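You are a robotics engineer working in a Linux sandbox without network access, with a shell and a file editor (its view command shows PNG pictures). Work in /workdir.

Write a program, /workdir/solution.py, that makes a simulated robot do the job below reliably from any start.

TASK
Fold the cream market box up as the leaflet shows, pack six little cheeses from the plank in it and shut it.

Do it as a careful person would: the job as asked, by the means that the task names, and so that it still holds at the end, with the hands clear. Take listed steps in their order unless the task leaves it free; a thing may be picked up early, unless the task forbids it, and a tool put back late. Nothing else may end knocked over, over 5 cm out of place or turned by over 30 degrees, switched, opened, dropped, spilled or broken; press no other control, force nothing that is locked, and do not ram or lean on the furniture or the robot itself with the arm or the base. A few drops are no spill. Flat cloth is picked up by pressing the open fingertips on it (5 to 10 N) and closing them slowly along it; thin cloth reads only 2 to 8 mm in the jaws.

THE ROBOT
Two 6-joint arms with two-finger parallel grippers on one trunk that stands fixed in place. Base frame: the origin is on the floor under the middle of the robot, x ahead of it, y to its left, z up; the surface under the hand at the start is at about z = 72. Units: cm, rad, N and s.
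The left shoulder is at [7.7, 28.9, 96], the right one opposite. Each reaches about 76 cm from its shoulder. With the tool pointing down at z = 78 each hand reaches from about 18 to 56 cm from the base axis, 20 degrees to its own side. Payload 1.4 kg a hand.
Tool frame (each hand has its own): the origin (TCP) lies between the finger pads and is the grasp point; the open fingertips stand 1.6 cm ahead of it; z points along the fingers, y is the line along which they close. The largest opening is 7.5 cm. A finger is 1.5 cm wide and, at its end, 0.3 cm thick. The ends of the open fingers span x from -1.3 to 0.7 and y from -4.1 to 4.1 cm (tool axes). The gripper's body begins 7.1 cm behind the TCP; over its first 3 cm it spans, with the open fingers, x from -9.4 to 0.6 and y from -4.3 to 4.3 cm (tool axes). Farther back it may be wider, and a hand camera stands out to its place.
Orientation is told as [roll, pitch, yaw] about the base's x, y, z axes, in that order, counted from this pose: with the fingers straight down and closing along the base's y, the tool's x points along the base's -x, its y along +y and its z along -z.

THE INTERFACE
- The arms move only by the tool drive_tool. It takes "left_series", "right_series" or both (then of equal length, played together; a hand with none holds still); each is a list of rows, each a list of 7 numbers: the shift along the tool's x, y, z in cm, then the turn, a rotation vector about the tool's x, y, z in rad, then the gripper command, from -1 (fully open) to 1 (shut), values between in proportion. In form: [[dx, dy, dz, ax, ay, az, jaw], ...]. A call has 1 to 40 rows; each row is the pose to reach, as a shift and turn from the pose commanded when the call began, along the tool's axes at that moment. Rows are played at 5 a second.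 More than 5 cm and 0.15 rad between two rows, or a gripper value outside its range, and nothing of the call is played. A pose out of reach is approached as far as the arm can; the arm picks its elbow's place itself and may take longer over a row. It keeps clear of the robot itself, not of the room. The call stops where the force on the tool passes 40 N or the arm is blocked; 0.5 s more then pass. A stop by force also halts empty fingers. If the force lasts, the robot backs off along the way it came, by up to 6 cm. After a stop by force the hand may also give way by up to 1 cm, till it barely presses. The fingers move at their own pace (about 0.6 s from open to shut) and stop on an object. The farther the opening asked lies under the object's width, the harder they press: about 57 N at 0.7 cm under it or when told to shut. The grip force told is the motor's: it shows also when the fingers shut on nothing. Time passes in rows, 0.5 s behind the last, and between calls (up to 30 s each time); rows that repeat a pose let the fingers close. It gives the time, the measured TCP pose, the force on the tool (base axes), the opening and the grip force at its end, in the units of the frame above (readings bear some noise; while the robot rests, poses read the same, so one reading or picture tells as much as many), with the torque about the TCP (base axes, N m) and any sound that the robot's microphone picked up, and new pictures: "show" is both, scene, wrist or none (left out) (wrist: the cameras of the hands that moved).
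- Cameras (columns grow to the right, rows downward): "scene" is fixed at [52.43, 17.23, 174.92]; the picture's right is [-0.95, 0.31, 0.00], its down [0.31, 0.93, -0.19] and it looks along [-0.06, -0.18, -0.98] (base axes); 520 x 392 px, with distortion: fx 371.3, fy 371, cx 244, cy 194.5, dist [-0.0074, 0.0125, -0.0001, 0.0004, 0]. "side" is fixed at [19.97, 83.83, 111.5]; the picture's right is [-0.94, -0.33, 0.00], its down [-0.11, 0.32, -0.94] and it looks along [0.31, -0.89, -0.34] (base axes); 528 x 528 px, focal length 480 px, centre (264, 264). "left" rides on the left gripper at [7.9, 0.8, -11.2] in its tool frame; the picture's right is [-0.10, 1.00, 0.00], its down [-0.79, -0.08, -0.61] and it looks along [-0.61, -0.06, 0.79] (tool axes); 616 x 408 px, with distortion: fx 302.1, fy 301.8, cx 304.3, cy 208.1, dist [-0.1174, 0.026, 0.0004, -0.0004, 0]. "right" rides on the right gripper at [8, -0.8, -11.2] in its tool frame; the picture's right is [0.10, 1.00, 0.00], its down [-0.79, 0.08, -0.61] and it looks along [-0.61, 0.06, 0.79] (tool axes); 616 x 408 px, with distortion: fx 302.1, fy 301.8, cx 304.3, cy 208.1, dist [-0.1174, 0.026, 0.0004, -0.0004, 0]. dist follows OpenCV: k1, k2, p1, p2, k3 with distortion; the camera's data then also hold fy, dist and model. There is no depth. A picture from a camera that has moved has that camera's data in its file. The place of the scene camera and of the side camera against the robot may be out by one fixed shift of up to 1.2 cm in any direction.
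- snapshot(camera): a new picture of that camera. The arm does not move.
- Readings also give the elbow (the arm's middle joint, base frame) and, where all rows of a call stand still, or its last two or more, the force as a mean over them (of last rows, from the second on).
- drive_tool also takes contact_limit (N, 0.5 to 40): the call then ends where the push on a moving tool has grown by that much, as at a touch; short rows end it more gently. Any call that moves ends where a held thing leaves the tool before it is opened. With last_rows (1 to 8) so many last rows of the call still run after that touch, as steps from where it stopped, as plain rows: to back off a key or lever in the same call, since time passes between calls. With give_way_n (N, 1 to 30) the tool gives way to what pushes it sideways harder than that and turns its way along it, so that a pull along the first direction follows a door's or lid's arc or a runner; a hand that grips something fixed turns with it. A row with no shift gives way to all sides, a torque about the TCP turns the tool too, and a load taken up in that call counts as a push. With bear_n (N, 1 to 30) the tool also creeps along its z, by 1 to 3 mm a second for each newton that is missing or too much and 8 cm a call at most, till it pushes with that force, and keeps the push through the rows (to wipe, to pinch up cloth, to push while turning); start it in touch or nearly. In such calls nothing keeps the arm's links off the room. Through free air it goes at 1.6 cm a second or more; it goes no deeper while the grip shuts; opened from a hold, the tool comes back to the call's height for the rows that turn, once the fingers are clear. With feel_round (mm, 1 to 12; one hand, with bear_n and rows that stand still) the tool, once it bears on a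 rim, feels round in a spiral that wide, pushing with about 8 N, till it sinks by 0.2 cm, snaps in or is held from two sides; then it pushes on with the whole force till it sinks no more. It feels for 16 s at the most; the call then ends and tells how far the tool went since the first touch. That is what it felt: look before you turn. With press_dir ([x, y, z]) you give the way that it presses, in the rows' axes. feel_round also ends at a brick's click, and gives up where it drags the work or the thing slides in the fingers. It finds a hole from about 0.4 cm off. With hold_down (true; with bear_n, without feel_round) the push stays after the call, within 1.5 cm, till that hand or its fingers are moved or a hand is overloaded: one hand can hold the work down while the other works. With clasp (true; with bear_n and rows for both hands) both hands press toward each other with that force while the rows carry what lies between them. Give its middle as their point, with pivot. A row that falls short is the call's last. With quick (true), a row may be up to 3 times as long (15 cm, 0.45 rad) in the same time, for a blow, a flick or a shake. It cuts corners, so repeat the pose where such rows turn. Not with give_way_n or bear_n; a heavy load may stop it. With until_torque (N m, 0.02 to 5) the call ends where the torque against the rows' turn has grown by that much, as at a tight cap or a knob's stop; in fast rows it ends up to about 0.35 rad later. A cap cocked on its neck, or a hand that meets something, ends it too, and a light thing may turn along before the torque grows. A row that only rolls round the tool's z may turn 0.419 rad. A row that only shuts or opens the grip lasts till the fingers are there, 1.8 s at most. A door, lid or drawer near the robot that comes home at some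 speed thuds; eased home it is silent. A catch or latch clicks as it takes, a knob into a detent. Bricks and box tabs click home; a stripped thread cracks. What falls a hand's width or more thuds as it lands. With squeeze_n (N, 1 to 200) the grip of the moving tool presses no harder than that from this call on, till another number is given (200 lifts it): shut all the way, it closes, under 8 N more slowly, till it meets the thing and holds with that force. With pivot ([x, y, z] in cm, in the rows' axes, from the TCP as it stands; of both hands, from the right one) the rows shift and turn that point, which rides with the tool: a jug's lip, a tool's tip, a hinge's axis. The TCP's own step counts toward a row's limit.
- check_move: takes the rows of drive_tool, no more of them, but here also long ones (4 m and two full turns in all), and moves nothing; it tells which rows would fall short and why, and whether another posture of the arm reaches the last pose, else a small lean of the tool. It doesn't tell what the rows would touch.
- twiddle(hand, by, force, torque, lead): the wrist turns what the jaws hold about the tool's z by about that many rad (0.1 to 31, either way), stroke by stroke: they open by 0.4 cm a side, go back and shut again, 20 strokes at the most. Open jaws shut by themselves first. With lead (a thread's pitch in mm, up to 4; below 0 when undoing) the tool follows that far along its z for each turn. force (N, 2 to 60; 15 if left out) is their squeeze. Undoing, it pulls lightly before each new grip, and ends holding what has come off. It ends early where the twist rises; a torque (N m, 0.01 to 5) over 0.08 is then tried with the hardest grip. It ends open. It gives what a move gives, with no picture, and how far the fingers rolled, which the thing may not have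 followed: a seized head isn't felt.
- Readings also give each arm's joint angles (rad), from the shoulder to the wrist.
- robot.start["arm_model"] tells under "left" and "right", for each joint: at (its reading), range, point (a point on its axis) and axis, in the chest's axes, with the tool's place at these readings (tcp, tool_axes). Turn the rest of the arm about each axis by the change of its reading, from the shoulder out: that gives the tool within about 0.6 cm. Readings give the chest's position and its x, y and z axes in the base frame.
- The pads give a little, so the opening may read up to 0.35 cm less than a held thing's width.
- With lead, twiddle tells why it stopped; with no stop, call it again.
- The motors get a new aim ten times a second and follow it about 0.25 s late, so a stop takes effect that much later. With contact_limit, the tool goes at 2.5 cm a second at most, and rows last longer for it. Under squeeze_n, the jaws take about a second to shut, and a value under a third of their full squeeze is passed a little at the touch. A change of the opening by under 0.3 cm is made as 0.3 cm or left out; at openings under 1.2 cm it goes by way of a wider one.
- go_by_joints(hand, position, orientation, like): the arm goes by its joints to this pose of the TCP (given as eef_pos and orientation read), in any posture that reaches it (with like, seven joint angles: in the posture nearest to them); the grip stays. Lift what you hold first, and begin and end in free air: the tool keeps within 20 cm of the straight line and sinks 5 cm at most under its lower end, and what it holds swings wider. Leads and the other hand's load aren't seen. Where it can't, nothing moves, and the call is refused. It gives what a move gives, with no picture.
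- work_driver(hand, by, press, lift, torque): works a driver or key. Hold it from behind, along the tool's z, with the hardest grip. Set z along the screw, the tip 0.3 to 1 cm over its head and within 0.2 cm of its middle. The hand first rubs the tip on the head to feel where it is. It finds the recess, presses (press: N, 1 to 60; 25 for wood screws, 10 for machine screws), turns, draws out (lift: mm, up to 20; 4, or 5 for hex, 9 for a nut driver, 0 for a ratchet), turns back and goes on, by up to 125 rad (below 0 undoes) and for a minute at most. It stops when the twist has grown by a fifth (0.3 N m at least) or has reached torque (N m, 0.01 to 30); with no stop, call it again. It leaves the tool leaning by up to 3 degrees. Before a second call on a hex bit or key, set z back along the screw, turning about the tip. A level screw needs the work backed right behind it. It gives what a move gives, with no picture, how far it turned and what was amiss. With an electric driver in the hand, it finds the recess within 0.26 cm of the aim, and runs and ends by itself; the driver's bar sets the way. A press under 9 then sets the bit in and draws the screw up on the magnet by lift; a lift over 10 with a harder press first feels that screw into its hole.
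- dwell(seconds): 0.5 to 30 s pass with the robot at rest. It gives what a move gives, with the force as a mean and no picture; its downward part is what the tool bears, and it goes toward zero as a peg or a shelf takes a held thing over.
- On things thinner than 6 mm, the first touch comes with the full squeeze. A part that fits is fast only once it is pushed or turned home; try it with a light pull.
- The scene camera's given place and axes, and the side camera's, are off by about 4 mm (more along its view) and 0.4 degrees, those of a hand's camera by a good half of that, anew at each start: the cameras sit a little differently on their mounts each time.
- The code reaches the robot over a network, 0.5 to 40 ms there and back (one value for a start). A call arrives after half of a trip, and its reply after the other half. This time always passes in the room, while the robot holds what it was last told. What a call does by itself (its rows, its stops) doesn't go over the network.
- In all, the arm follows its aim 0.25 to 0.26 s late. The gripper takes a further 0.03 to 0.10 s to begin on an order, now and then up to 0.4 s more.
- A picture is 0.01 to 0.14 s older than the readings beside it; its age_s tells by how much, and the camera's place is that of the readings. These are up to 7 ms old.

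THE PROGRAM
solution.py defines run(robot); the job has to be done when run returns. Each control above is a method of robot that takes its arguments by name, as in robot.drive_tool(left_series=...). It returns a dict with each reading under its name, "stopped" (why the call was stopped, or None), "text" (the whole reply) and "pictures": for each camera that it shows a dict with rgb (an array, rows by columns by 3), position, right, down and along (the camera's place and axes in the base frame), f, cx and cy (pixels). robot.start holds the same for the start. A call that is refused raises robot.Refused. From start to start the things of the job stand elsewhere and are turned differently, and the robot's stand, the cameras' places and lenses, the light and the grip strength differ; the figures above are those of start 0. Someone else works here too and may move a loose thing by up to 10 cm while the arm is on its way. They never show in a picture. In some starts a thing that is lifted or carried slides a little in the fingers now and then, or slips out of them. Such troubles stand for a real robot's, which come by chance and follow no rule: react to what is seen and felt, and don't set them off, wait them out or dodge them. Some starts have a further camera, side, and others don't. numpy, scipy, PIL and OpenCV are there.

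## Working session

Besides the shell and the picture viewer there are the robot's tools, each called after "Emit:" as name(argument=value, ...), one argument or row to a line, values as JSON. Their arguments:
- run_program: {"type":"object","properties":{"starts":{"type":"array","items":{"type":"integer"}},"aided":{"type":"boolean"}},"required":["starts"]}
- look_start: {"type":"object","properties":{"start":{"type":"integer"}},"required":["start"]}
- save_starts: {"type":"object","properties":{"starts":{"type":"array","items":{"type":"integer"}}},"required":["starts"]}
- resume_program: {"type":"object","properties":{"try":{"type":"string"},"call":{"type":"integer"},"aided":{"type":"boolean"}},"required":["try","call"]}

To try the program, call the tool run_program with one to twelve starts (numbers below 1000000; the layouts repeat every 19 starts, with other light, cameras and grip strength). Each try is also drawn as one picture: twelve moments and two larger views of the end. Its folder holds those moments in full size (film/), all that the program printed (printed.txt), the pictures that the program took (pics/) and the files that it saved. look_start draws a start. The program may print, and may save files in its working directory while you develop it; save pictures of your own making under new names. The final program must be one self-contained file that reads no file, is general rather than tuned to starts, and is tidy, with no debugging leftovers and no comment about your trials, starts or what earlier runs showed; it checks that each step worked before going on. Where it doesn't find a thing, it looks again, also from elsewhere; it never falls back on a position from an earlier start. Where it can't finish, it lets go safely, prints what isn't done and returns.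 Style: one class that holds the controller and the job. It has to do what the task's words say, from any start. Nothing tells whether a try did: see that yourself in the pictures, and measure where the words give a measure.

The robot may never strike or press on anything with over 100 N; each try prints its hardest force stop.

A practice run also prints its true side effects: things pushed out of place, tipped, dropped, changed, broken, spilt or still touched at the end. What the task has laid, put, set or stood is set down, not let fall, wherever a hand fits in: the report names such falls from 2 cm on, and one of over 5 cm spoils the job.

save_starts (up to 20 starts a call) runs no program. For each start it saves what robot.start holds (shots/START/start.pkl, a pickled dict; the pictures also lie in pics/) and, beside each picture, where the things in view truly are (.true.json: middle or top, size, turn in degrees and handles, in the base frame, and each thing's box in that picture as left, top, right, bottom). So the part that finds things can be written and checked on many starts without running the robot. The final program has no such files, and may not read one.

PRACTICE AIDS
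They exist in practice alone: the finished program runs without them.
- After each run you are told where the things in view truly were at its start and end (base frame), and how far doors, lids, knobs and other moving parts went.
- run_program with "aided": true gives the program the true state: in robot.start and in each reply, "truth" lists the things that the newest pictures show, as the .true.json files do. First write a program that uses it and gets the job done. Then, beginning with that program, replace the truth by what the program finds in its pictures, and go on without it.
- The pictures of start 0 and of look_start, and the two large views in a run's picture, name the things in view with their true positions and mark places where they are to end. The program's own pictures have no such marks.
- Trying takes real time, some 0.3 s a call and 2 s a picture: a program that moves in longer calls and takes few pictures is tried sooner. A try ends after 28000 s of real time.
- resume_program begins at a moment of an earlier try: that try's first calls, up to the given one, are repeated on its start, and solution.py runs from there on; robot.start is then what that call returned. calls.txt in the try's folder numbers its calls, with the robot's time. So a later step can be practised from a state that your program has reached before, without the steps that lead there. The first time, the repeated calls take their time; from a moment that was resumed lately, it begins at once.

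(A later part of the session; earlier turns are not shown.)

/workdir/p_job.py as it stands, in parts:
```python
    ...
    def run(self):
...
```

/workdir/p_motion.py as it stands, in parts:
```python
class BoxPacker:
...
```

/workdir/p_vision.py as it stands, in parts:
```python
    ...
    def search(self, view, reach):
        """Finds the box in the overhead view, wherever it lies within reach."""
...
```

```bash
cd /workdir && sed -n 1,330p p_job.py
```

```text
    # ----------------------------------------------------------------- grips

    def on_panel(self, grip, angles=None, width=None, back=0.0):
        """The way for a grip, or so far back from it, with some folds at other angles than now."""
        turn, shift = panel_frames({**self.angles, **(angles or {})})[grip.panel]
        along, camera = rz(grip.heading)[:, 0], grip.side * rz(grip.heading)[:, 1]
        point = turn @ (np.array([*grip.spot, grip.depth]) - back * along) + shift
        return Way(point, turn @ np.column_stack([camera, np.cross(along, camera), along]), width)

    def folded(self, hand, angle, rise=0.0):
        """The way at which a hand has the panel that it holds at this angle."""
        grip = self.grips[hand]
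        return raised(self.on_panel(grip, {grip.panel: angle}), rise)

    def approach(self, **hovers):
        """Goes to ways near the box and looks, till the box is where it was thought to be."""
        for _ in range(3):
            self.move(**{hand: [hover()] for hand, hover in hovers.items()})
            self.look()
            if self.share() < 0.6:
                raise Failed("the box is not seen")
            if all(np.linalg.norm(self.where(hand, hover().tip) - hover().point) < 2.5 for hand, hover in hovers.items()):
                return
        raise Failed("the box keeps moving")

    def pinch(self, hand, grip, way, squeeze=50):
        self.act(hand, [way._replace(width=0)] * 6, squeeze_n=squeeze)
        self.grips[hand] = grip
        for _ in range(8):
            if self.reply[hand + "_grip_width"] > 1.05:
                self.wait(2)
        self.check_grip(hand)

    def check_grip(self, hand):
        if not 0.1 < self.reply[hand + "_grip_width"] < 1.3:
            raise Failed(f"the {hand} hand has no hold")

    def take(self, hand, grip, squeeze=50):
        """Comes down on a standing panel along its faces and pinches it."""
        def way(height):
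            up = panel_frames(self.angles)[grip.panel][0] @ np.cross((0, 0, 1), PANELS[grip.panel].axis)
            return shifted(self.on_panel(grip, width=4.5), height * up)

        self.approach(**{hand: partial(way, 7)})
        self.act(hand, [way(4.5), way(0)], step=1.5)
        self.pinch(hand, grip, way(0), squeeze)

    def hold(self, hand, grip, squeeze=50):
        """Has a hand hold a wall upright."""
        if self.grips[hand] != grip:
            self.release(hand)
            self.take(hand, grip, squeeze)
            self.act(hand, [self.folded(hand, 89)])
            self.expect({grip.panel: 88}, 2)

    def release(self, hand, width=3.2, rise=7.0):
        """Opens a hand that holds a wall and lifts it off."""
        grip, way = self.grips[hand], self.here(hand)._replace(width=width)
        if grip:
            self.grips[hand] = None
            self.act(hand, [way] * 3 + [raised(way, rise)], step=1.5)
            self.expect({grip.panel: self.angles[grip.panel] - 3}, 4)

    def carry(self, hand, x, y, yaw, way=None):
        """Slides the box over the table by the wall that a hand holds."""
        way, held, now = way or self.folded(hand, 89), self.here(hand), (self.origin, self.yaw)
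        self.origin, self.yaw = np.array([x, y, TABLE]), yaw
        try:
            self.act(hand, [way], step=1)
        finally:
            self.origin, self.yaw = now
            self.follow(hand, held)
        self.check_grip(hand)

    def follow(self, hand, held):
        """Moves the box's place along with a hand that held it by this way."""
        place, turn = self.pose(hand)
        self.yaw += np.degrees(unspin(turn @ (rz(self.yaw) @ held.turn).T)[2])
        self.origin[:2] += (place + turn @ np.array(TIP) - self.to_world(held.point))[:2]
        self.doubt(0.4, 1.5)

    def verify(self, name, low, high):
        """Looks whether a fold has come out as it should."""
        self.look(check=[name])
        self.require(name, low, high)

    def require(self, name, low, high):
        if not low <= self.angles[name] <= high:
            raise Failed(f"the {name} stands at {self.angles[name]:.0f} degrees")

    # ----------------------------------------------------------------- sides

    def lift_blank(self):
        """The right hand pins the right side, and the left hand tips the blank up on that side's crease."""
        if self.angles["right side"] > 14:
            return
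        hinge, thumb = np.array([0, -9.65, 0]), (-0.6, 3.75, 1.6)
        along, skew = np.clip(self.yaw / 8, -3, 3.5), np.interp(self.yaw, (-35, -15, 15, 35), (12, 0, 0, -12))
        grip = side_grip("left", 30 + skew, along)
        away = self.to_world(hinge)[:2] - (6, -30)
        bearing = np.degrees(np.arctan2(away[1], away[0])) - self.yaw
        pin = lean((bearing + 90) / 2, np.interp(np.hypot(*away), (45, 62), (15, 40)), 90)
        start = rz(-12) @ rx(-15)

        def pinning(z, force=(0, 0, 0)):
            return Way((0, -10.6, z), pin, 0, force=force)

        def edge(v, z, force=(0, 0, 0)):
            return Way((along, v, z), rz(min(skew, 0)) @ start @ DOWN, OPEN, thumb, force)

        def arc(angle, turn, push, radius=24.2):
            out = rx(angle)[:, 1]
            return Way(hinge + radius * out + (along, 0, 0), rz(min(skew, 0)) @ turn @ DOWN, tip=thumb, force=-push * out)

        def lifted(angle, fold=27):
            return tipped(self.on_panel(grip, {"left side": fold}), hinge, rx(angle))

        self.approach(left=partial(edge, 15.8, 8), right=partial(pinning, 8))
        self.move([edge(15.5, 1.5)], [pinning(1.2), pinning(0.5, (0, 0, -3)), pinning(0.5, (0, 3, -13))], step=1.5)
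        self.move([edge(15.5, -0.9), edge(13.2, -0.7), edge(14.5, 0, (0, -7.5, -3))], step=0.7)
        self.move([arc(7, start, 7.5), arc(11, start @ ry(-30), 6.5), arc(13, rz(10) @ rx(-35) @ ry(-30), 5.5),
                   arc(13, rx(-55) @ ry(-25), 3), arc(10, rx(-55) @ ry(-25), 0, 21.3)], step=1.2)
        self.move([lifted(9, 26)._replace(width=width) for width in (6, 4.5, 3, 1.5)], squeeze_n=40)
        self.pinch("left", grip, lifted(9, 26), 40)
        self.move([lifted(angle) for angle in sweep(9, 50, 7)], step=1.5)
        self.wait(6)
        self.check_grip("left")
        self.move([lifted(angle) for angle in sweep(50, 25, 8)], step=1.5)
        self.move(right=[pinning(0.5, (0, 0, -3)), Way((0, -9, 8), pin), Way((-2, -20, 13), pin)], step=1.5)
        self.move([lifted(15, 30), lifted(5, 35)] + [self.folded("left", angle, -0.6) for angle in sweep(40, 70)], step=1.5)
        self.expect({"left side": 68, "right side": 24}, 4)
        self.doubt(0.7, 2)
        self.check_grip("left")
        self.verify("right side", 14, 90)

    def scoop_side(self, hand):
        """Slips a finger under a side that stands off the table and pinches it."""
        sign, name, grip = SIGN[hand], hand + " side", side_grip(hand, 30)

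        def way(u, v, z):
            return Way((u, sign * v, z), self.on_panel(grip, {name: 38}).turn, 4.5, (0, sign * 2.25, 1.6))

        self.approach(**{hand: partial(way, -1, 17.5, 7)})
        self.require(name, 12, 55)
        self.act(hand, [way(-1, 17.5, 3), way(-0.5, 16.5, 0.6), way(0, 11.8, 0.4), self.on_panel(grip, {name: 60}, 3)],
                 step=1.2)
        self.pinch(hand, grip, self.on_panel(grip, {name: 60}), 40)
        self.expect({name: 59}, 3)

    def raise_side(self, hand, pose):
        """Lays a side far over the floor for a while, so that it stays up."""
        name = hand + " side"
        if not self.grips[hand] and self.angles[name] < 50:
            self.scoop_side(hand)
        elif not self.grips[hand]:
            self.take(hand, side_grip(hand, 30), 40)
        if self.grips[OTHER[hand]]:
            self.release(OTHER[hand])
            self.park(OTHER[hand])
        self.carry(hand, *pose, self.folded(hand, self.angles[name], 0.2))
        self.act(hand, [self.folded(hand, angle, -0.7) for angle in sweep(self.angles[name], 142)], step=1)
        self.wait(12)
        self.act(hand, [self.folded(hand, angle, -0.3) for angle in sweep(142, 88)], step=1)
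        self.follow(hand, self.folded(hand, 88))
        self.expect({name: 88}, 3)
        self.check_grip(hand)

    def fold_ear(self, hand, end, first, pose):
        """One hand folds an ear far in for a while, as the other one holds the opposite side."""
        sign, other = SIGN[hand], OTHER[hand]
        name, side = hand + (" back ear" if end > 0 else " front ear"), hand + " side"
        grip, first = Grip(name, (end * 10.0, sign * 12.0), -sign * 90, -sign * end), max(first, self.angles[name])

        def way(angle, wall=72, width=None, back=0.0):
            return self.on_panel(grip, {name: angle, side: wall}, width, back)

        def start(height):
            return raised(way(first, 72, 4.5)._replace(point=self.on_panel(grip).point), height)

        if self.grips[hand]:
            self.carry(hand, 39, 12, 4)
        if not self.grips[other]:
            self.hold(other, side_grip(other, -10 if other == "left" else 30))
        self.release(hand)
        self.carry(other, *pose)
        self.approach(**{hand: partial(start, 6)})
        self.require(side, 55, 100)
        self.act(hand, [start(3), start(0)], step=1.5)
        self.pinch(hand, grip, way(first, 68), 30)
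        self.act(hand, [way(angle) for angle in sweep(first, 140, 6)], step=1)
        self.check_grip(hand)
        self.wait(10)
        self.act(hand, [way(angle) for angle in sweep(140, 95, 6)], step=1)
        self.check_grip(hand)
        self.grips[hand] = None
        self.act(hand, [way(95, 74, 3.0)] * 3 + [way(95, 74, 3.0, 6)], step=1.5)
        self.expect({name: 82, side: 73}, 4)
        self.verify(name, 65, 110)

    # ----------------------------------------------------------------- walls

    def pitch(self, hinge, top, drift):
        """Stands the box up on a crease for a while, so that the table folds what lies beyond it."""
        held = {hand: self.folded(hand, 89) for hand in HANDS if self.grips[hand]}

        def swing(angles):
            self.move(**{hand: [shifted(tipped(way, (hinge, 0, 0), ry(angle)), (-angle * drift, 0, 0)) for angle in angles]
                         for hand, way in held.items()}, step=2)

        swing(sweep(0, top, 4))
        self.wait(10)
        swing(sweep(top, 0, 4))
        self.doubt(0.5, 2)
        for hand in held:
            self.check_grip(hand)

    def raise_front(self):
        if self.angles["front wall"] > 20:
            return
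        self.hold("left", side_grip("left", -10))
        self.carry("left", 37, 12, 0)
        self.hold("right", side_grip("right", -10))
        self.pitch(-7.15, -63, 0.19)
        self.expect({"front wall": 30}, 4)
        self.release("right")
        self.move(right=[Way((-2, -20, 14), rx(18) @ rz(45) @ DOWN)])
        self.verify("front wall", 20, 90)

    def roll_front(self):
        """A fingertip pushes the front wall up and its inner wall over, and the fingers pinch the two together."""
        def way(u, z, width, tilt=0.0, outer=0.3, force=(0, 0, 0)):
            return Way((u, -3, z), rx(18) @ ry(-tilt) @ rz(90) @ DOWN, width, (0, -width / 2 - outer, 1.6), force)

        def behind(u, z, force=0.0):
            return way(u + OPEN, z, OPEN, 0, 0, (force, 0, 0))

        def edge(angle, gap=0.0, lift=0.0):
            sin, cos = np.sin(np.radians(angle)), np.cos(np.radians(angle))
            return way(-7.3 - 10.9 * cos - gap, 10.4 * sin - 1.9 + lift, 0, np.interp(angle, (30, 70), (10, 20)),
                       force=(np.interp(angle, (30, 90), (0, 2.5)), 0, 0))

        def over(angle):
            sin, cos = np.sin(np.radians(angle)), np.cos(np.radians(angle))
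            u = -7.15 + 4.7 * sin - 0.2 * cos + np.interp(angle, (0, 20), (0, 0.5))
            push = np.interp(angle, (0, 20), (2.5, 4.5))
            return way(u, 5.05 + 4.2 * cos + 0.2 * sin, np.interp(angle, (0, 60), (0, 6.0)),
                       np.interp(angle, (0, 70), (20, 0)), 0.3, (push * cos, 0, -push * sin))

        def inward(angle):
            sin, cos = np.sin(np.radians(angle)), np.cos(np.radians(angle))
            u = -6.45 + 3.6 * sin - 0.15 * cos
            return way(u, 5.0 + 3.6 * cos + 0.15 * sin, u + 7.4 + np.interp(angle, (100, 130), (1.4, 0)), 0, 0,
                       (0, 0, -np.interp(angle, (100, 125, 150), (6, 8, 4))))

        self.hold("left", side_grip("left", -10))
        self.carry("left", 47.5, 12, 0)
        if self.angles["wall top"] + self.angles["inner wall"] < 60:
            self.approach(right=lambda: edge(self.angles["front wall"], 1.2, 9))
            start, held = self.angles["front wall"], self.here("left")
            self.move(right=[edge(start, 1.2, 4), edge(start, 1.2, -0.5)], step=1.5)
            self.move(right=[edge(angle) for angle in sweep(start, 90, 5)], step=1.2)
            self.shapes = LOOSE_WALLS
            self.move(right=[over(angle) for angle in sweep(0, 70, 8)], step=0.8)
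            self.follow("left", held)
            self.move(right=[inward(100)], step=0.8)
        else:
            self.approach(right=partial(behind, -11.8, 10))
            held = self.here("left")
            self.move(right=[behind(-11.8, 3), behind(-9.5, 3.6), behind(-7.3, 4.3, 2), inward(112)], step=0.8)
        self.follow("left", held)
        self.move(right=[inward(angle) for angle in sweep(106, 145, 6)], step=0.8)
        self.lock_tabs()

    def lock_tabs(self):
        """The right hand pinches the double wall, and the left one presses on it till its tabs click into the floor."""
        def way(z, width, down=0.0, u=-6.8):
            return Way((u, -3, z), rx(18) @ rz(90) @ DOWN, width, TIP, (0, 0, -down))

        def press(z, down=0.0, v=6.5):
            return Way((-6.8, v, z), rx(-22) @ DOWN, 0, (-0.3, 0, 1.6), (0, 0, -down))

        self.expect(LOOSE_WALLS[0], 4)
        self.move(right=[way(0.7, 3.8, 2.5, -5.4)] * 3, step=0.8)
        self.pinch("right", None, way(0.7, 0, 1), 200)
        self.move(right=[way(1.5, 0)] * 3, squeeze_n=6)
        self.release("left")
        self.move([press(9, v=9), press(7), press(5.4), press(5.3, 14)], step=1.2)
        self.move(right=[way(1.5, 1.3)] * 3)
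        for push in (22, 28, 34):
            self.move([press(5.3, push)] * 4)
            if self.clicks >= 2:
                break
        self.move([press(5.4), press(9, v=9), press(11, v=12)], [way(1.5, 2.5)] * 12 + [way(7, 2.5)], step=1.5)
        self.move(right=[Way((-8, -25, 16), rz(20) @ DOWN)])
        if not self.clicks:
            raise Failed("the tabs have not clicked")
        self.expect(LOCKED, 0.7)
        self.look()
        self.require("front wall", 75, 100)
        self.expect(LOCKED, 0.7)
        self.locked, self.shapes = tuple(LOCKED), ()

    def raise_back(self):
        if self.angles["back wall"] > 22:
            return
        self.hold("left", side_grip("left", 48, 2.0), 200)
        self.carry("left", 47.5, 12, 0)
        self.pitch(7.15, 76, 0.25)
        self.expect({"back wall": 29, "lid": 2}, 4)
        self.verify("back wall", 22, 90)

    # ------------------------------------------------------------------- lid

    def bring(self, pose, height):
        """The right hand slides the box to a pose by its front wall, unless it stands near there."""
        if np.linalg.norm(self.origin[:2] - pose[:2]) < 3.5 and abs(self.yaw - pose[2]) < 10:
            return False
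        self.hold("right", front_grip(height))
        self.release("left")
        self.park("left")
        self.carry("right", *pose, self.folded("right", 89, -0.4))
        self.release("right")
        self.park("right")
        return True

    def fold_lid_part(self, grip, first, final, pose, onward):
        """The left hand folds a wing or the flap far over for a while, and slides the box onward by it."""
        name = grip.panel

        def way(angle, wall, width=None, back=0.0):
```

```bash
cd /workdir && sed -n 331,600p p_job.py; cat dev.py
```

```text
            return self.on_panel(grip, {name: angle, "back wall": wall, "lid": 0}, width, back)

        def start(back, height=0.0):
            turned = way(max(first, self.angles[name]), self.slope(), 5.5)
            return raised(turned._replace(point=self.on_panel(grip, back=back).point), height)

        self.bring(pose, 2.2)
        self.approach(left=partial(start, 4.5, 6))
        first = max(first, self.angles[name])
        self.move([start(4.5), start(0)], step=1.5)
        self.pinch("left", grip, start(0))
        self.move([way(*angles) for angles in np.linspace((first, self.angles["back wall"]), (50, 0), 5)], step=1)
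        self.move([raised(way(angle, 0), -0.5) for angle in sweep(50, final)], step=1)
        self.check_grip("left")
        self.wait(12)
        self.move([raised(way(angle, 0), -0.2) for angle in sweep(final, 92)], step=1)
        self.expect({name: 0.58 * final, "back wall": 26, "lid": 2}, 5)
        for stage in onward:
            self.carry("left", *stage, way(92, 0))
        self.move([way(92, wall) for wall in sweep(0, 24, 6)], step=1)
        self.grips["left"] = None
        self.move([way(92, 24, 5.5)] * 3 + [way(92, 24, 5.5, 5)], step=1.5)
        self.doubt(0.8, 3)
        self.verify(name, 0.5 * final, 110)

    # --------------------------------------------------------------- cheeses

    def pack(self):
        """Sets cheeses into the free slots, and nudges aside any in the way, till six are seen in the box."""
        def gap(foot, slot):
            return np.linalg.norm(self.to_box(foot) - slot)

        self.park("left")
        for _ in range(16):
            self.move(right=[self.fixed((34, -32, 90), DOWN, OPEN)])
            packed, loose = self.cheeses(self.look()[0])
            if len(packed) == len(SLOTS):
                return
            if len(packed + loose) < len(SLOTS) or any(np.abs(self.to_box(foot)[:2]).max() < 14 for foot in loose):
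                self.station = ASIDE
            if self.bring(self.station, 3.2):
                continue
            homes = [min(SLOTS, key=partial(gap, foot)) for foot in packed]
            free = next(slot for slot in SLOTS if all(slot is not home for home in homes))
            strays = [(foot, home) for foot, home in zip(packed, homes) if home[0] == free[0] and gap(foot, free) < 4.6]
            if strays:
                self.nudge(*strays[0])
            elif self.take_cheese(loose or self.seek_cheeses()):
                self.put_cheese(free)
        raise Failed("not all cheeses are in the box")

    def seek_cheeses(self):
        """Looks for loose cheeses with the right hand's camera, from one place after another."""
        for point, *turn in CHEESE_VIEWS:
            self.travel(right=self.fixed(point, lean(*turn), OPEN))
            _, loose = self.cheeses(self.view("right"))
            if loose:
                return loose
        raise Failed("no further cheese is seen")

    def take_cheese(self, loose):
        """Looks twice at the nearest cheese on the way down, grips it gently and lifts it. Tells whether it is held."""
        def room(azimuth):
            tips = foot + np.outer((-4.1, 4.1), rz(azimuth)[:, 1])
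            return min([4.0] + [np.linalg.norm(tips - other, axis=1).min() for other in others])

        def way(height, width=OPEN):
            return Way(self.to_box(foot) + (0, 0, height), lean(azimuth, 26, azimuth), width, CHEESE_TIP)

        foot, *others = sorted(loose, key=lambda foot: np.linalg.norm(foot - self.origin))
        bearing = np.degrees(np.arctan2(foot[1] + 30, foot[0] - 6))
        azimuth, stances = max(bearing + np.array([35, 20, 50, 5, 65, -15]), key=room) - self.yaw, STANCES
        for height in (8, 5.5):
            self.move(right=[way(height)])
            (foot, stance), before = self.sight_cheese(foot, stances), foot
            if foot is None or height < 8 and np.linalg.norm(foot - before) > 1.0:
                self.move(right=[raised(self.here("right"), 4)])
                return False
            stances = [stance]
        self.move(right=[way(3.5), way(0.3)], step=1.5)
        self.move(right=[way(0.3, 0)], squeeze_n=5)
        if self.has_cheese():
            self.move(right=[way(3, 0), way(CARRY + TABLE - foot[2], 0)], step=1.5)
        else:
            self.move(right=[way(0.3)] * 3 + [way(8)], step=1.5)
        return self.has_cheese()

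    def has_cheese(self):
        return 4.4 < self.reply["right_grip_width"] < 5.5 and self.widths["right"] == 0

    def put_cheese(self, slot):
        """Carries a cheese in over the right side, lowers it clear of its neighbours and slides it home."""
        above, (low, away) = slot * (1.15, 1, 0) - (0, 0.45, 0), (1.3, 10) if slot[0] < 0 else (0.9, 0)

        def way(spot, z, width=None):
            return Way((*spot[:2], z), ry(away) @ lean(90, 26, 90), width, CHEESE_TIP)

        if self.where("right")[1] < -15:
            self.move(right=[way((above[0], -16), CARRY)])
        if self.has_cheese():
            self.approach(right=partial(way, above, CARRY))
        if self.has_cheese():
            self.move(right=[way(above, CARRY), way(above, 6), way(above, low + 1.6), way(slot, low)], step=0.9)
            self.move(right=[way(slot, low, 5.7)] * 3 + [way(slot * (1.15, 1, 0), 4.5), way(above, 9)], step=1)

    def nudge(self, foot, slot):
        """Pushes a cheese along its row into a slot, with the fingers a little apart."""
        def way(spot, gap, z):
            return Way((spot[0], spot[1] - gap * toward, z), lean(90, 20, 90), 3.0, CHEESE_TIP)

        start = self.to_box(foot)
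        toward = np.sign(slot[1] - start[1])
        self.move(right=[way((start[0], -16), 0, 9), way(start, 4, 8)])
        self.move(right=[way(start, 4, 1.2), way(slot, 3.2, 1.2), way(slot, 4, 2), way(slot, 4, 9)], step=0.7)

    # -------------------------------------------------------------- shutting

    def slope(self):
        return self.angles["back wall"] + self.angles["lid"]

    def raise_lid(self):
        """The left hand lifts the lid and swings it over the box, which the right one keeps from sliding."""
        def under(slope, wall, v=9.2, tilt=68):
            return Way(on_lid(slope, wall, 11, v), rx(-tilt) @ DOWN, 0, (0.7, -1.5, -1.8))

        def beside(v, height=0.0):
            return raised(under(self.slope() - 6, self.angles["back wall"], v), height)

        def ahead(*stages):
            return [stage for stage in stages if stage[0] > min(self.slope(), 110)]

        self.hold("right", front_grip(3.2))
        self.carry("right", 40, 10, 30)
        self.approach(left=partial(beside, 16, 5))
        self.shapes, stages = LOOSE_LIDS, ahead((40, 38), (55, 50), (72, 64, 8.5, 75))
        self.move([beside(15), beside(9.2)] + [under(*stage) for stage in stages], step=1.2)
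        if stages:
            self.expect({"back wall": 64, "lid": 8}, 5)
        self.release("right", 3, 4)
        self.look()
        self.move(right=[backstop(-9, 8), backstop(-9, 3), backstop(-7.3, 3)], step=1.5)
        stages = ahead((85, 72, 10.5, 72, 0, 0, 2), (100, 82, 10, 65, 0, 1.5), (115, 88, 9, 55, 0.5, 2))
        self.move([lid_push(*stage) for stage in stages], step=1)
        self.expect({"back wall": 88, "lid": 25}, 5)
        self.doubt(1.5, 6)
        self.look()
        self.move([lid_push(130, 90, 8, 50, 1.5, 2), lid_push(148, 90, 7, 45, 1.5, 1)], step=1)
        self.move(right=[backstop(-8.3, 3.5), backstop(-8.8, 7)], step=1)
        self.expect({"back wall": 89, "lid": 58}, 4)
        self.doubt(0.7, 3)

    def shut(self):
        """The right hand tucks the flap in behind the front wall, as the left one presses the lid home."""
        def tuck(fold, force, gap=0.0):
            u, _, z = on_lid(154, 90, 13.25, 0) + ry(-154 - fold) @ (4.15, 0, 0)
            return backstop(u - gap, z - 1.0, 22, force=force)

        if self.slope() < 125:
            self.raise_lid()
        else:
            self.approach(left=partial(lid_push, 130, 90, 8), right=partial(backstop, -11, 9, v=-4))
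        self.verify("lid", 40, 100)
        flap = min(75, self.angles["lid flap"])
        self.move([lid_push(155, 90, 7.5, 48, 1.5, 1)], step=0.6)
        self.move(right=[tuck(flap, 0, 0.7), tuck(75, 0.3), tuck(88, 1), tuck(100, 1.5), tuck(107, 1.8)], step=0.6)
        self.move([lid_push(163, 90, 7.5, 48, 5, 1), lid_push(170, 90, 7.5, 48, 8, 1)], step=0.6)
        self.move(right=[backstop(-8.5, 6.3), backstop(-9, 9, v=-12)], step=1)
        self.move([lid_push(180, 90, 8, 45, 7, 1)], step=0.6)
        self.wait(12)
        self.move([lid_push(180, 90, 8), lid_push(165, 90, 8), lid_push(140, 90, 10)], step=0.6)
        self.expect({"back wall": 88, "lid": 92, "lid flap": 88}, 4)
        self.doubt(0.5, 2)
        packed, _ = self.cheeses(self.survey("lid", "back wall")[0])
        if len(packed) > 1:
            self.expect(LOOSE_LIDS[0], 6)
        self.require("lid", 84, 100)

    # ------------------------------------------------------------------- job

    def calibrate(self):
        """Finds the blank, and learns the arms' errors by looking at it from many sides."""
        self.park(*HANDS)
        view = self.view("scene")
        self.search(view, 18)
        self.update([view])
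        if self.share() < 0.7:
            raise Failed("the blank is not seen")
        for hand in HANDS:
            views = []
            for point, *turn in VIEWS[hand]:
                self.travel(**{hand: self.fixed(point, lean(*turn))})
                views.append(self.look(hand)[1])
            self.sight_fingertips(views)
            self.park(hand)

    def survey(self, *check):
        """Looks at the box with both hands clear of it."""
        self.travel(**{hand: self.fixed(point, lean(*turn), OPEN) for hand, (point, *turn) in LOOKOUTS.items()})
        return self.look(*HANDS, check=check)

    def let_go(self):
        """Opens both hands, draws them back and raises them from the shoulders."""
        for hand in HANDS:
            way, self.grips[hand] = self.here(hand), None
            way = way._replace(width=min(OPEN, self.reply[hand + "_grip_width"] + 2.5))
            with suppress(Failed):
                self.act(hand, [way] * 3 + [shifted(way, -4 * way.turn[:, 2])], step=1.5)
            place, turn = self.pose(hand)
            _, _, points, axes = self.forward(hand, self.joints(hand))
            lift = spin(axes[1] * max(0, TABLE + 19 - place[2]) / np.cross(axes[1], place - points[1])[2])
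            with suppress(Failed):
                self.act(hand, [self.fixed(points[1] + lift @ (place + turn @ TIP - points[1]), lift @ turn)], step=1.5)

    def steps(self):
        wings = [Grip("right lid wing", (19.5, -11.6), 65, 1), Grip("left lid wing", (19.5, 11.6), -62, -1)]
        flap = Grip("lid flap", (27.7, -5.0), -142, -1)
        return {
            "find the blank": self.calibrate,
            "lift the blank": self.lift_blank,
            "raise the left side": partial(self.raise_side, "left", (42, 19, 3)),
            "raise the right side": partial(self.raise_side, "right", (38, 12, 23)),
            "fold the left back ear": partial(self.fold_ear, "left", 1, 0, (41, 14, 18)),
            "fold the left front ear": partial(self.fold_ear, "left", -1, 25, (46, 14, 22)),
            "fold the right front ear": partial(self.fold_ear, "right", -1, 15, (44, 14, -8)),
            "fold the right back ear": partial(self.fold_ear, "right", 1, 0, (39, 13, -8)),
            "raise the front wall": self.raise_front,
            "roll the front wall in": self.roll_front,
            "raise the back wall": self.raise_back,
            "fold the right wing": partial(self.fold_lid_part, wings[0], 25, 154, (37, 24.5, -20), [(37, 17, 0)]),
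            "fold the left wing": partial(self.fold_lid_part, wings[1], 25, 154, (37, 17, 0), [(42, 11, 73)]),
            "fold the flap": partial(self.fold_lid_part, flap, 12, 125, (42, 11, 73), [(37, 11, 40), PACKING]),
            "pack the cheeses": self.pack,
            "shut the lid": self.shut}

    def attempt(self, title, step):
        """Does a step, and after a failure lets go, looks at what there is and does it again."""
        for again in range(4):
            try:
                if again:
                    self.survey()
                step()
                return True
            except Failed as failure:
                print(f"Failed to {title}: {failure}.")
                self.let_go()
                self.doubt(1.5, 5)
        return False

    def run(self):
        steps = self.steps()
        for index, (title, step) in enumerate(steps.items()):
            if not self.attempt(title, step):
                print("Not done:", ", ".join(list(steps)[index:]))
                return
        print("The box is folded, packed and shut.")


# ---------------------------------------------------------------- development only
import pickle, glob, copy, os, sys, time
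np.set_printoptions(precision=2,suppress=True,linewidth=200)
LOG=open('log.txt','w')
def log(*a): print(*a,file=LOG,flush=True)
def f1(v): return '('+' '.join('%.1f'%x for x in v).replace('-0.0','0').replace('0.0','0')+')' if max(map(abs,v))<9.9 else '('+' '.join('%.1f'%x for x in v)+')'
def short(k): return ''.join(x[0] for x in k.split()).upper()
class Halt(Exception): pass
def caller():
    f=sys._getframe(2)
    while f.f_code.co_name in('move','act','travel','look','update','swing','check_arrival','verify'): f=f.f_back
    return '%s+%d'%(f.f_code.co_name,f.f_lineno-f.f_code.co_firstlineno)
class Dev(BoxPacker):
    def __init__(s,robot,resume=None,until=None,tries=4):
        s.n=0; s.states={}; s.true={}; s.shots=[]; s.tbox=None; s.seen={}; s.ch=[]; s.title=None; s.t0=time.time()
        if resume:
            s.locked=(); s.shapes=(); s.adrift=set(); s.station=PACKING
            s.robot=robot; key=robot.start['time_s']; found=[]
            for run,call in resume if isinstance(resume,list) else [resume]:
                for d in glob.glob('/workdir/runs/%s/state.pkl'%run):
                    S=pickle.load(open(d,'rb'))
                    if call in S: found.append((abs(S[call]['reply']['time_s']-key),call,{k:v for k,v in S.items() if k<=call}))
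            _,call,s.states=min(found,key=lambda x:x[0])
            s.__dict__.update(copy.deepcopy(s.states[call])); s.n=call; s.grips={h:g and Grip(*g) for h,g in s.grips.items()}
            if 'mock' in robot.start: s.reply=robot.setpose(s.reply)
            elif 'left_eef_pos' in robot.start: s.reply=robot.start
        else: super().__init__(robot)
        s.mock='mock' in robot.start; s.until=until; s.tries=tries; s.t0=time.time(); s.note(robot.start)
    def save(s):
        d={k:v for k,v in s.__dict__.items() if k not in('robot','states','reply','shots','debug')}
        d['reply']={k:v for k,v in s.reply.items() if k not in('pictures','arm_model','truth')}
        d['grips']={h:g and tuple(g) for h,g in s.grips.items()}
        s.states[s.n]=copy.deepcopy(d)
    def finish(s):
        pickle.dump(s.states,open('state.pkl','wb')); pickle.dump(s.shots,open('shots.pkl','wb')); log('END real %.0f robot %.0f'%(time.time()-s.t0,s.reply['time_s']),time.strftime('%X'))
    def note(s,reply):
        t=reply.get('truth'); s.seen={}; s.ch=[]
        for x in (t['things'] if isinstance(t,dict) else t) if t else []:
            if x['name']=='cream market box': s.tbox=x
            if x['name']=='little cheese': s.ch.append(x)
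            if 'now' in x: s.seen[x['name'][17:]]=x['now']
        s.true.update(s.seen)
    def call(s,control,**a):
        s.n+=1; super().call(control,**a); s.note(s.reply)
    def status(s,all=True):
        if not s.tbox or s.mock: return ''
        t=' B%s%+.0f'%(f1(s.to_box(s.tbox['centre'])[:2]),s.tbox['yaw']+90-s.yaw)+('/%d'%s.tbox['tilt'] if s.tbox['tilt']>1 else '')
        if all:
            old=getattr(s,'told',{}); new={k:v for k,v in s.seen.items() if abs(v-old.get(k,0))>2.5}; s.told={**old,**new}
            return t+' '+' '.join('%s=%.0f'%(short(k),v) for k,v in new.items())
        return t+' '+' '.join('%s=%.0f%+.0f'%(short(k),v,s.angles[k]-v) for k,v in s.seen.items() if abs(s.angles[k]-v)>3.5)
    def wait(s,t):
        super().wait(t); s.save()
    def move(s,left=None,right=None,**k):
        try: super().move(left,right,**k)
        finally:
            t=''
            for h,w in zip(HANDS,(left,right)):
                if not w: continue
                p=s.where(h,w[-1].tip); t+=' %s%s d%s F(%d %d %d)'%(h[0],f1(p),f1(p-w[-1].point),*np.round(rz(-s.yaw)@s.reply[h+'_force']))
                g=s.reply[h+'_grip_width']
                if abs(g-s.widths[h])>.12: t+=' w%.2f'%g
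            extra=[l for l in s.reply['text'].split('\n') if not l.startswith(('time','left_','right_','chest','truth','stop')) and 'joints allow' not in l and 'picture' not in l]
            log('%d %s'%(s.n,caller())+t+s.status(),'!!'+s.reply['stopped'] if s.reply['stopped'] else '',*['!!'+e for e in extra if e]); s.save()
    def view(s,name):
        s.n+=1
        if s.mock: s.robot.snapshot(camera=name); return SimpleNamespace(name=name)
        r=s.robot.snapshot(camera=name); seen=s.seen; s.note(r); s.seen={**seen,**s.seen}
        v=s.prepare(name,r['pictures'][name]); v.n=s.n; s.save(); return v
    def shot(s,kind,views,**k):
        s.shots.append(dict(kind=kind,n=s.n,views=[(v.name,v.n) for v in views],belief=s.belief(),reply={k:v for k,v in s.reply.items() if k not in('pictures','text')},seen=dict(s.seen),true=dict(s.true),box=s.tbox,cheeses=s.ch,eyes=s.eyes,**k))
    def update(s,views,check=()):
        if s.mock: s.support[0]=99; s.save(); return
        s.shot('look',views,locked=s.locked,shapes=s.shapes,check=check); t=time.time(); o=np.r_[s.origin[:2],s.yaw]
        super().update(views,check)
        log('%d   look %s %.2f/%d moved%s'%(s.n,caller(),s.share(),s.support.sum(),f1(np.r_[s.origin[:2],s.yaw]-o))+s.status(False),*['%s?%.1f'%(short(k),s.share(k)) for k in PANELS if s.share(k)<.5],'slow %.0f'%(time.time()-t) if time.time()-t>2 else ''); s.save()
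    def search(s,view,reach):
        if not s.mock: return super().search(view,reach)
        s.origin=np.array([*s.tbox['centre'][:2],TABLE]); s.yaw=s.tbox['yaw']+90
        if os.environ.get('POSE'): x,y,s.yaw=eval(os.environ['POSE']); s.origin[:2]=x,y
    def sight_fingertips(s,views):
        if s.mock: return
        s.shot('tips',views); super().sight_fingertips(views); h=views[0].name; log('  calibrated',h,f1(np.degrees(s.offsets[h])),s.mounts[h][:3],np.degrees(s.mounts[h][3:]))
    def cheeses(s,view):
        if s.mock:
            k=s.k=getattr(s,'k',-1)+1
            if k>6: return [],[]
            return [s.to_world(x) for x in SLOTS[:k]],[np.array([x,y,73.]) for x in(34,44,55) for y in(-8,-19.5)][k:]
        s.shot('loose',[view]); r=super().cheeses(view); g=s.to_box(s.tbox['centre'])*(1,1,0) if s.tbox else 0
        log('  packed',*[f1(s.to_box(x)[:2]) for x in r[0]],'loose',len(r[1]),'true',*[f1((s.to_box(x['centre'])-g)[:2])+('T%d'%x['tilt'] if x['tilt']>3 else '') for x in s.ch if abs(s.to_box(x['centre'])[1])<14 or x['tilt']>3]); return r
    def sight_cheese(s,foot,stances):
        if s.mock: s.view('right'); return foot,stances[0]
        f,st=super().sight_cheese(foot,stances); s.shot('cheese',[SimpleNamespace(name='right',n=s.n)],foot=foot)
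        log('  cheese none',f1(foot)) if f is None else log('  cheese',f1(f),st[1:] if st[1] else '','shift',f1(f-foot),*['true'+f1(x['centre']-f-(0,0,1.2)) for x in s.ch if np.linalg.norm(x['centre']-f)<4]); return f,st
    def put_cheese(s,slot):
        drops=getattr(s,'drops',[]); v=drops.pop(0) if drops else None
        if v is None: return super().put_cheese(slot)
        u=slot[0]*1.15
        if isinstance(v,tuple): u,v=v
        w=lambda v,width=None: Way((u,v,CARRY),ry(10*(u<0))@lean(90,26,90),width,CHEESE_TIP)
        s.move(right=[w(min(v-6,-19))]); s.move(right=[w(v-3),w(v,5.6),w(v+3,5.6),w(v+3,5.6)]); s.wait(1)
        s.view('scene'); g=s.to_box(s.tbox['centre'])*(1,1,0)
        log('DROP',v,*[f1(s.to_box(x['centre'])-g)+'T%d'%x['tilt'] for x in s.ch if abs(s.to_box(x['centre'])[1])<16 or x['tilt']>3])
    def anchor(s):
        was=set(s.adrift); super().anchor()
        if s.adrift: log('  !!still adrift',s.adrift)
        if was: s.save()
    def attempt(s,title,step):
        if s.until=='done': raise Halt
        s.title=title; log('==',title,'t=%.0f'%s.reply['time_s']); s.save()
        def tried(n=[0]):
            if n[0]>=s.tries: raise Halt
            n[0]+=1
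            try: step()
            except Failed as e: log('FAILED',title,e); raise
        ok=super().attempt(title,tried)
        if title==s.until: s.until='done'
        return ok
    def go(s,first):
        steps=s.steps(); names=list(steps)
        for title in names[names.index(first):]:
            if not s.attempt(title,steps[title]): log('GAVE UP'); return
```

```bash
cd /workdir && ls runs | tail -5; tail -60 runs/080_start21/log.txt | cut -c1-220
```

```text
076_start21
077_start21
078_start21
079_start21
080_start21
343 take_cheese+22 r(5.3 -26.9 7.0) d(-0.4 -0.1 -0.5) F(0 0 -1) w4.95 B(1.0 -0.2)-1  
344 put_cheese+6 r(-2.8 -19.1 7.6) d(0.1 -0.1 0.1) F(2 1 -1) w4.95 B(1.0 -0.2)-1  
345 put_cheese+6 r(-3.0 2.3 7.7) d(-0.1 0 0.2) F(-1 -1 0) B(1.0 -0.3)-1  
DROP -0.7 (3.6 5.0 1.5)T0 (2.9 -5.8 1.5)T0 (-2.8 -0.2 1.5)T0 (3.2 -0.1 1.5)T0 (-3.8 -7.1 2.8)T120
348 pack+7 r(-7.1 -39.6 18.0) d(0.1 0.1 0) F(-1 0 -1) B(1.0 -0.3)-1  
349   look pack+8 0.92/345 moved(0 0 0) B(1.0 -0.3)-1 LS=89+7 LLW=92-4 
  packed (3.0 -5.5) (3.5 5.1) (3.2 0) (-2.8 -0.1) (-3.4 -7.2) loose 1 true (3.6 5.0) (2.9 -5.8) (-2.8 -0.2) (3.2 -0.1) (-3.8 -7.1)T120
350 take_cheese+13 r(14.6 -27.5 9.4) d(0.1 -0.4 0.4) F(3 0 -1) B(1.0 -0.3)-1  
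  cheese (53.9 -17.6 73.0)  shift (-0.4 -0.6 0) true(1.0 -0.2 0)
352 take_cheese+13 r(14.2 -27.5 6.9) d(0.1 0.1 0.4) F(-1 -1 1) B(1.0 -0.3)-1  
  cheese (53.8 -17.8 73.0)  shift (-0.1 -0.1 0) true(1.1 0 0)
354 take_cheese+19 r(14.0 -27.7 1.8) d(0.1 0.1 0.5) F(0 0 0) B(1.0 -0.3)-1  
355 take_cheese+20 r(13.9 -27.6 1.6) d(0 0.2 0.3) F(2 1 1) w4.92 B(1.0 -0.3)-1  
356 take_cheese+22 r(13.8 -27.8 6.9) d(-0.2 -0.1 -0.6) F(-3 0 0) w3.73 B(1.0 -0.3)-1  !!stopped in row 5 (right hand): the held thing left the tool; the commanded pose is now the measured one
358 pack+7 r(-6.8 -39.6 17.7) d(0.4 0 -0.3) F(0 -2 0) B(1.0 -0.3)-1  
359   look pack+8 0.98/313 moved(0 0 0) B(1.0 -0.3)-1 LS=89+7 LLW=92-4 
  packed (3.0 -5.7) (3.5 5.1) (3.2 0) (-2.8 -0.1) (-3.4 -7.2) loose 1 true (3.6 5.0) (2.9 -5.8) (-2.8 -0.2) (3.2 -0.1) (-3.8 -7.1)T120
360 take_cheese+13 r(13.6 -27.3 8.8) d(-0.3 -0.1 -0.2) F(0 1 0) B(1.0 -0.3)-1  
  cheese (53.0 -17.9 73.0)  shift (-0.8 -0.6 0) true(1.0 -0.2 0)
362 take_cheese+13 r(13.2 -27.5 6.4) d(0.1 0.3 -0.1) F(0 0 1) B(1.0 -0.3)-1  
  cheese (52.9 -18.0 73.0)  shift (-0.1 -0.1 0) true(1.1 -0.1 0)
364 take_cheese+19 r(13.1 -28.1 1.4) d(0.1 -0.2 0.1) F(0 1 1) B(1.0 -0.3)-1  
365 take_cheese+20 r(13.0 -28.0 1.2) d(0 -0.1 -0.1) F(-1 -1 1) w4.90 B(1.0 -0.3)-1  
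366 take_cheese+22 r(12.6 -28.0 6.6) d(-0.4 0 -0.9) F(1 0 -1) w4.90 B(1.0 -0.3)-1  
367 put_cheese+8 r(-2.8 -16.3 7.1) d(0.1 -0.3 -0.4) F(-1 0 0) w4.90 B(1.0 -0.3)-1  
368 approach+3 r(-2.8 5.2 7.4) d(0.1 -0.1 -0.1) F(-3 -3 -1) w4.90 B(1.0 -0.3)-1  
370   look approach+4 0.88/293 moved(0 0 0.1) B(1.0 -0.3)-1 LS=89+7 LBE=83-4 
371 put_cheese+12 r(-2.6 5.5 1.3) d(-0.1 -0.2 0) F(-3 -2 0) w4.90 B(1.0 -0.3)-1  
372 put_cheese+13 r(-3.1 5.2 8.5) d(-0.2 0 -0.5) F(0 -1 0) B(1.0 -0.3)-1  
373 pack+7 r(-7.3 -39.9 18.1) d(0 -0.2 0.1) F(-3 0 -1) B(1.0 -0.3)-1  
374   look pack+8 0.92/346 moved(0 0 0) B(1.0 -0.3)-1 LS=89+7 LLW=92-4 
  packed (3.6 5.1) (-2.5 5.9) (3.0 -5.5) (3.2 0) (-2.8 -0.1) (-3.4 -7.2) loose 0 true (3.7 5.0) (2.9 -5.8) (-2.8 -0.2) (3.2 -0.1) (-3.8 -7.1)T120 (-2.6 5.8)
== shut the lid t=766
375 approach+3 r(-7.0 -5.2 10.1) d(-0.2 -0.2 -0.1) F(-2 -2 0) B(1.0 -0.3)-1  
377   look approach+4 0.90/540 moved(0 0 0.1) B(1.0 -0.3)-2 LS=89+7 RFE?0.4 
378 take+7 r(-6.6 -4.9 3.6) d(0.2 0.1 0.4) F(-1 0 1) B(1.0 -0.3)-2  
379 pinch+1 r(-6.6 -4.9 3.6) d(0.2 0.1 0.4) F(-1 0 1) w0.87 B(1.2 -0.2)-1  
380 hold+5 r(-6.7 -4.8 3.6) d(0.2 0.2 0.4) F(0 1 2) w0.87 B(1.2 -0.2)-2  
381 carry+5 r(-7.3 -4.8 3.5) d(-0.5 0.2 0.3) F(-2 -1 0) w0.87 B(0.2 -0.6)-2  
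382 approach+3 l(22.1 15.7 11.1) d(0.3 -0.3 -0.3) F(-3 0 0) B(0.8 -0.6)-1  
385   look approach+4 0.92/548 moved(0 0.2 0.1) B(0.8 -0.8)-1 LLW=92-4 
386 raise_lid+15 l(13.1 8.4 14.4) d(0.2 -0.1 -0.6) F(2 0 0) B(0.8 -0.8)-1 L=5 
387 release+5 r(-7.1 -4.9 7.0) d(-0.3 0 -0.6) F(0 0 -1) B(0.8 -0.8)-1  
390   look raise_lid+19 0.92/690 moved(-0.1 -0.1 0.3) B(0.9 -0.7)-2  
391 raise_lid+20 r(-7.3 0 3.1) d(0 0 0.1) F(-1 0 0) B(0.9 -0.7)-2 LBE=88 
392 raise_lid+22 l(3.4 0.0 13.4) d(-0.2 0 0.1) F(2 0 0) B(0.6 -3.0)-8 L=27 LBE=90 
395   look raise_lid+25 0.85/488 moved(0.8 -2.1 -6.7) B(1.0 -0.7)-1 LBE=90-8 LS=89+7 IW?0.2 
396 raise_lid+26 l(1.0 -0.1 9.1) d(-0.3 -0.1 0.1) F(2 -1 0) B(1.0 -0.8)-1 L=61 BW=90 
397 raise_lid+27 r(-8.7 0.1 7.0) d(0.1 0.1 0) F(1 1 -1) B(1.0 -0.8)-1  
400   look shut+10 0.88/384 moved(0 -0.1 -0.2) B(1.0 -0.7)-1 LBE=90-8 LFE?0.2 RFE?0.4 
401 shut+12 l(0.5 0 8.5) d(0.1 0 0.1) F(0 -1 2) B(1.0 -0.7)-1 L=66 
402 shut+13 r(-5.2 -0.1 6.1) d(0.1 -0.1 0.1) F(-3 0 1) B(1.0 -0.7)-1 LF=107 
403 shut+14 l(-0.7 1.2 5.3) d(-0.5 1.2 -1.3) F(0 0 3) B(1.0 -0.7)-1 L=91 LF=89 
404 shut+15 r(-8.9 -12.0 9.0) d(0.1 0 0) F(-1 0 0) B(1.0 -0.7)-1  
405 shut+16 l(-1.0 1.1 4.8) d(-0.1 1.1 -0.4) F(0 6 9) B(1.0 -0.8)-1  
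407 shut+18 l(-0.7 0.0 11.2) d(-0.3 0 -0.4) F(-1 0 -1) B(1.0 -0.9)-1 L=93 LF=86 BW=88 
408 survey+2 l(5.9 29.4 18.4) d(0.2 0 -0.6) F(-1 1 1) r(-15.9 -16.6 18.8) d(0.1 0.1 -0.2) F(0 0 0) B(1.0 -0.9)-1 RLW=88 
411   look survey+3 0.97/507 moved(0.3 -0.1 0.2) B(0.7 -0.7)-1 RLW=88+6 LS=90+6 
  packed loose 0 true (3.8 5.0) (2.7 -5.8) (-2.8 0.1) (3.2 -0.1) (-3.5 -6.5)T180 (-2.3 6.1)
END real 417 robot 830 13:06:37
```

```bash
cd /workdir && cat > fin.sh <<'E'
#!/bin/bash
cd /workdir
(cat p_head.py; echo; cat p_motion.py; echo; grep -v "self.debug" p_vision.py | sed 's/ pixels=pixels, normals=normals,$//'; echo; cat p_job.py; printf '\n\ndef run(robot):\n    BoxPacker(robot).run()\n') | cat -s > /tmp/sol.py
python3 - <<'P'
import re
t=open('/tmp/sol.py').read()
lines=t.split('\n'); out=[]
for i,l in enumerate(lines):
    if l.startswith(('def ','class ')) or (l and not l[0].isspace() and i>1 and lines[i-1]=='' and lines[i-2].startswith('    ') and re.search(r'^(def|class) ', next(x for x in reversed(lines[:i]) if x and not x[0].isspace()))):
        while out and out[-1]=='': out.pop()
        out+=['','']
    out.append(l)
open('/workdir/solution.py','w').write('\n'.join(out).rstrip('\n')+'\n')
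P
E
./fin.sh; python3 -m py_compile solution.py && wc -l solution.py; python3 -m pyflakes solution.py 2>&1 | head; python3 - <<'E'
import re,ast,collections
t=open('/workdir/solution.py').read()
tree=ast.parse(t)
names=collections.Counter(re.findall(r'[A-Za-z_]\w*',t))
for n in ast.walk(tree):
    if isinstance(n,(ast.FunctionDef,ast.ClassDef)) and names[n.name]<2: print('unused def',n.name)
for n in tree.body:
    if isinstance(n,ast.Assign):
        for x in ast.walk(n.targets[0]):
            if isinstance(x,ast.Name) and names[x.id]<2: print('unused const',x.id)
    if isinstance(n,(ast.Import,ast.ImportFrom)):
        for a in n.names:
            if names[a.asname or a.name]<2: print('unused import',a.name)
for n in ast.walk(tree):
    if isinstance(n,ast.FunctionDef):
        used={x.id for x in ast.walk(n) if isinstance(x,ast.Name) and isinstance(x.ctx,ast.Load)}
        for a in n.args.args+n.args.kwonlyargs:
            if a.arg not in used and a.arg!='self': print('unused arg',n.name,a.arg)
        for x in ast.walk(n):
            if isinstance(x,ast.Name) and isinstance(x.ctx,ast.Store) and x.id not in used and x.id!='_': print('unused local',n.name,x.id)
print(max(map(len,t.split('\n'))))
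E
diff <(cat p_head.py p_motion.py p_vision.py p_job.py) solution.py
```

```text
1417 solution.py
python3.13: No module named pyflakes
unused def __init__
126
694c694
<         return SimpleNamespace(motion=motion, doubt=doubt, panels=panels, pixels=pixels, normals=normals,
---
>         return SimpleNamespace(motion=motion, doubt=doubt, panels=panels,
719d718
<         self.debug = (found, change, hits)
828a828
> 
1415a1416,1417
> def run(robot):
>     BoxPacker(robot).run()
```

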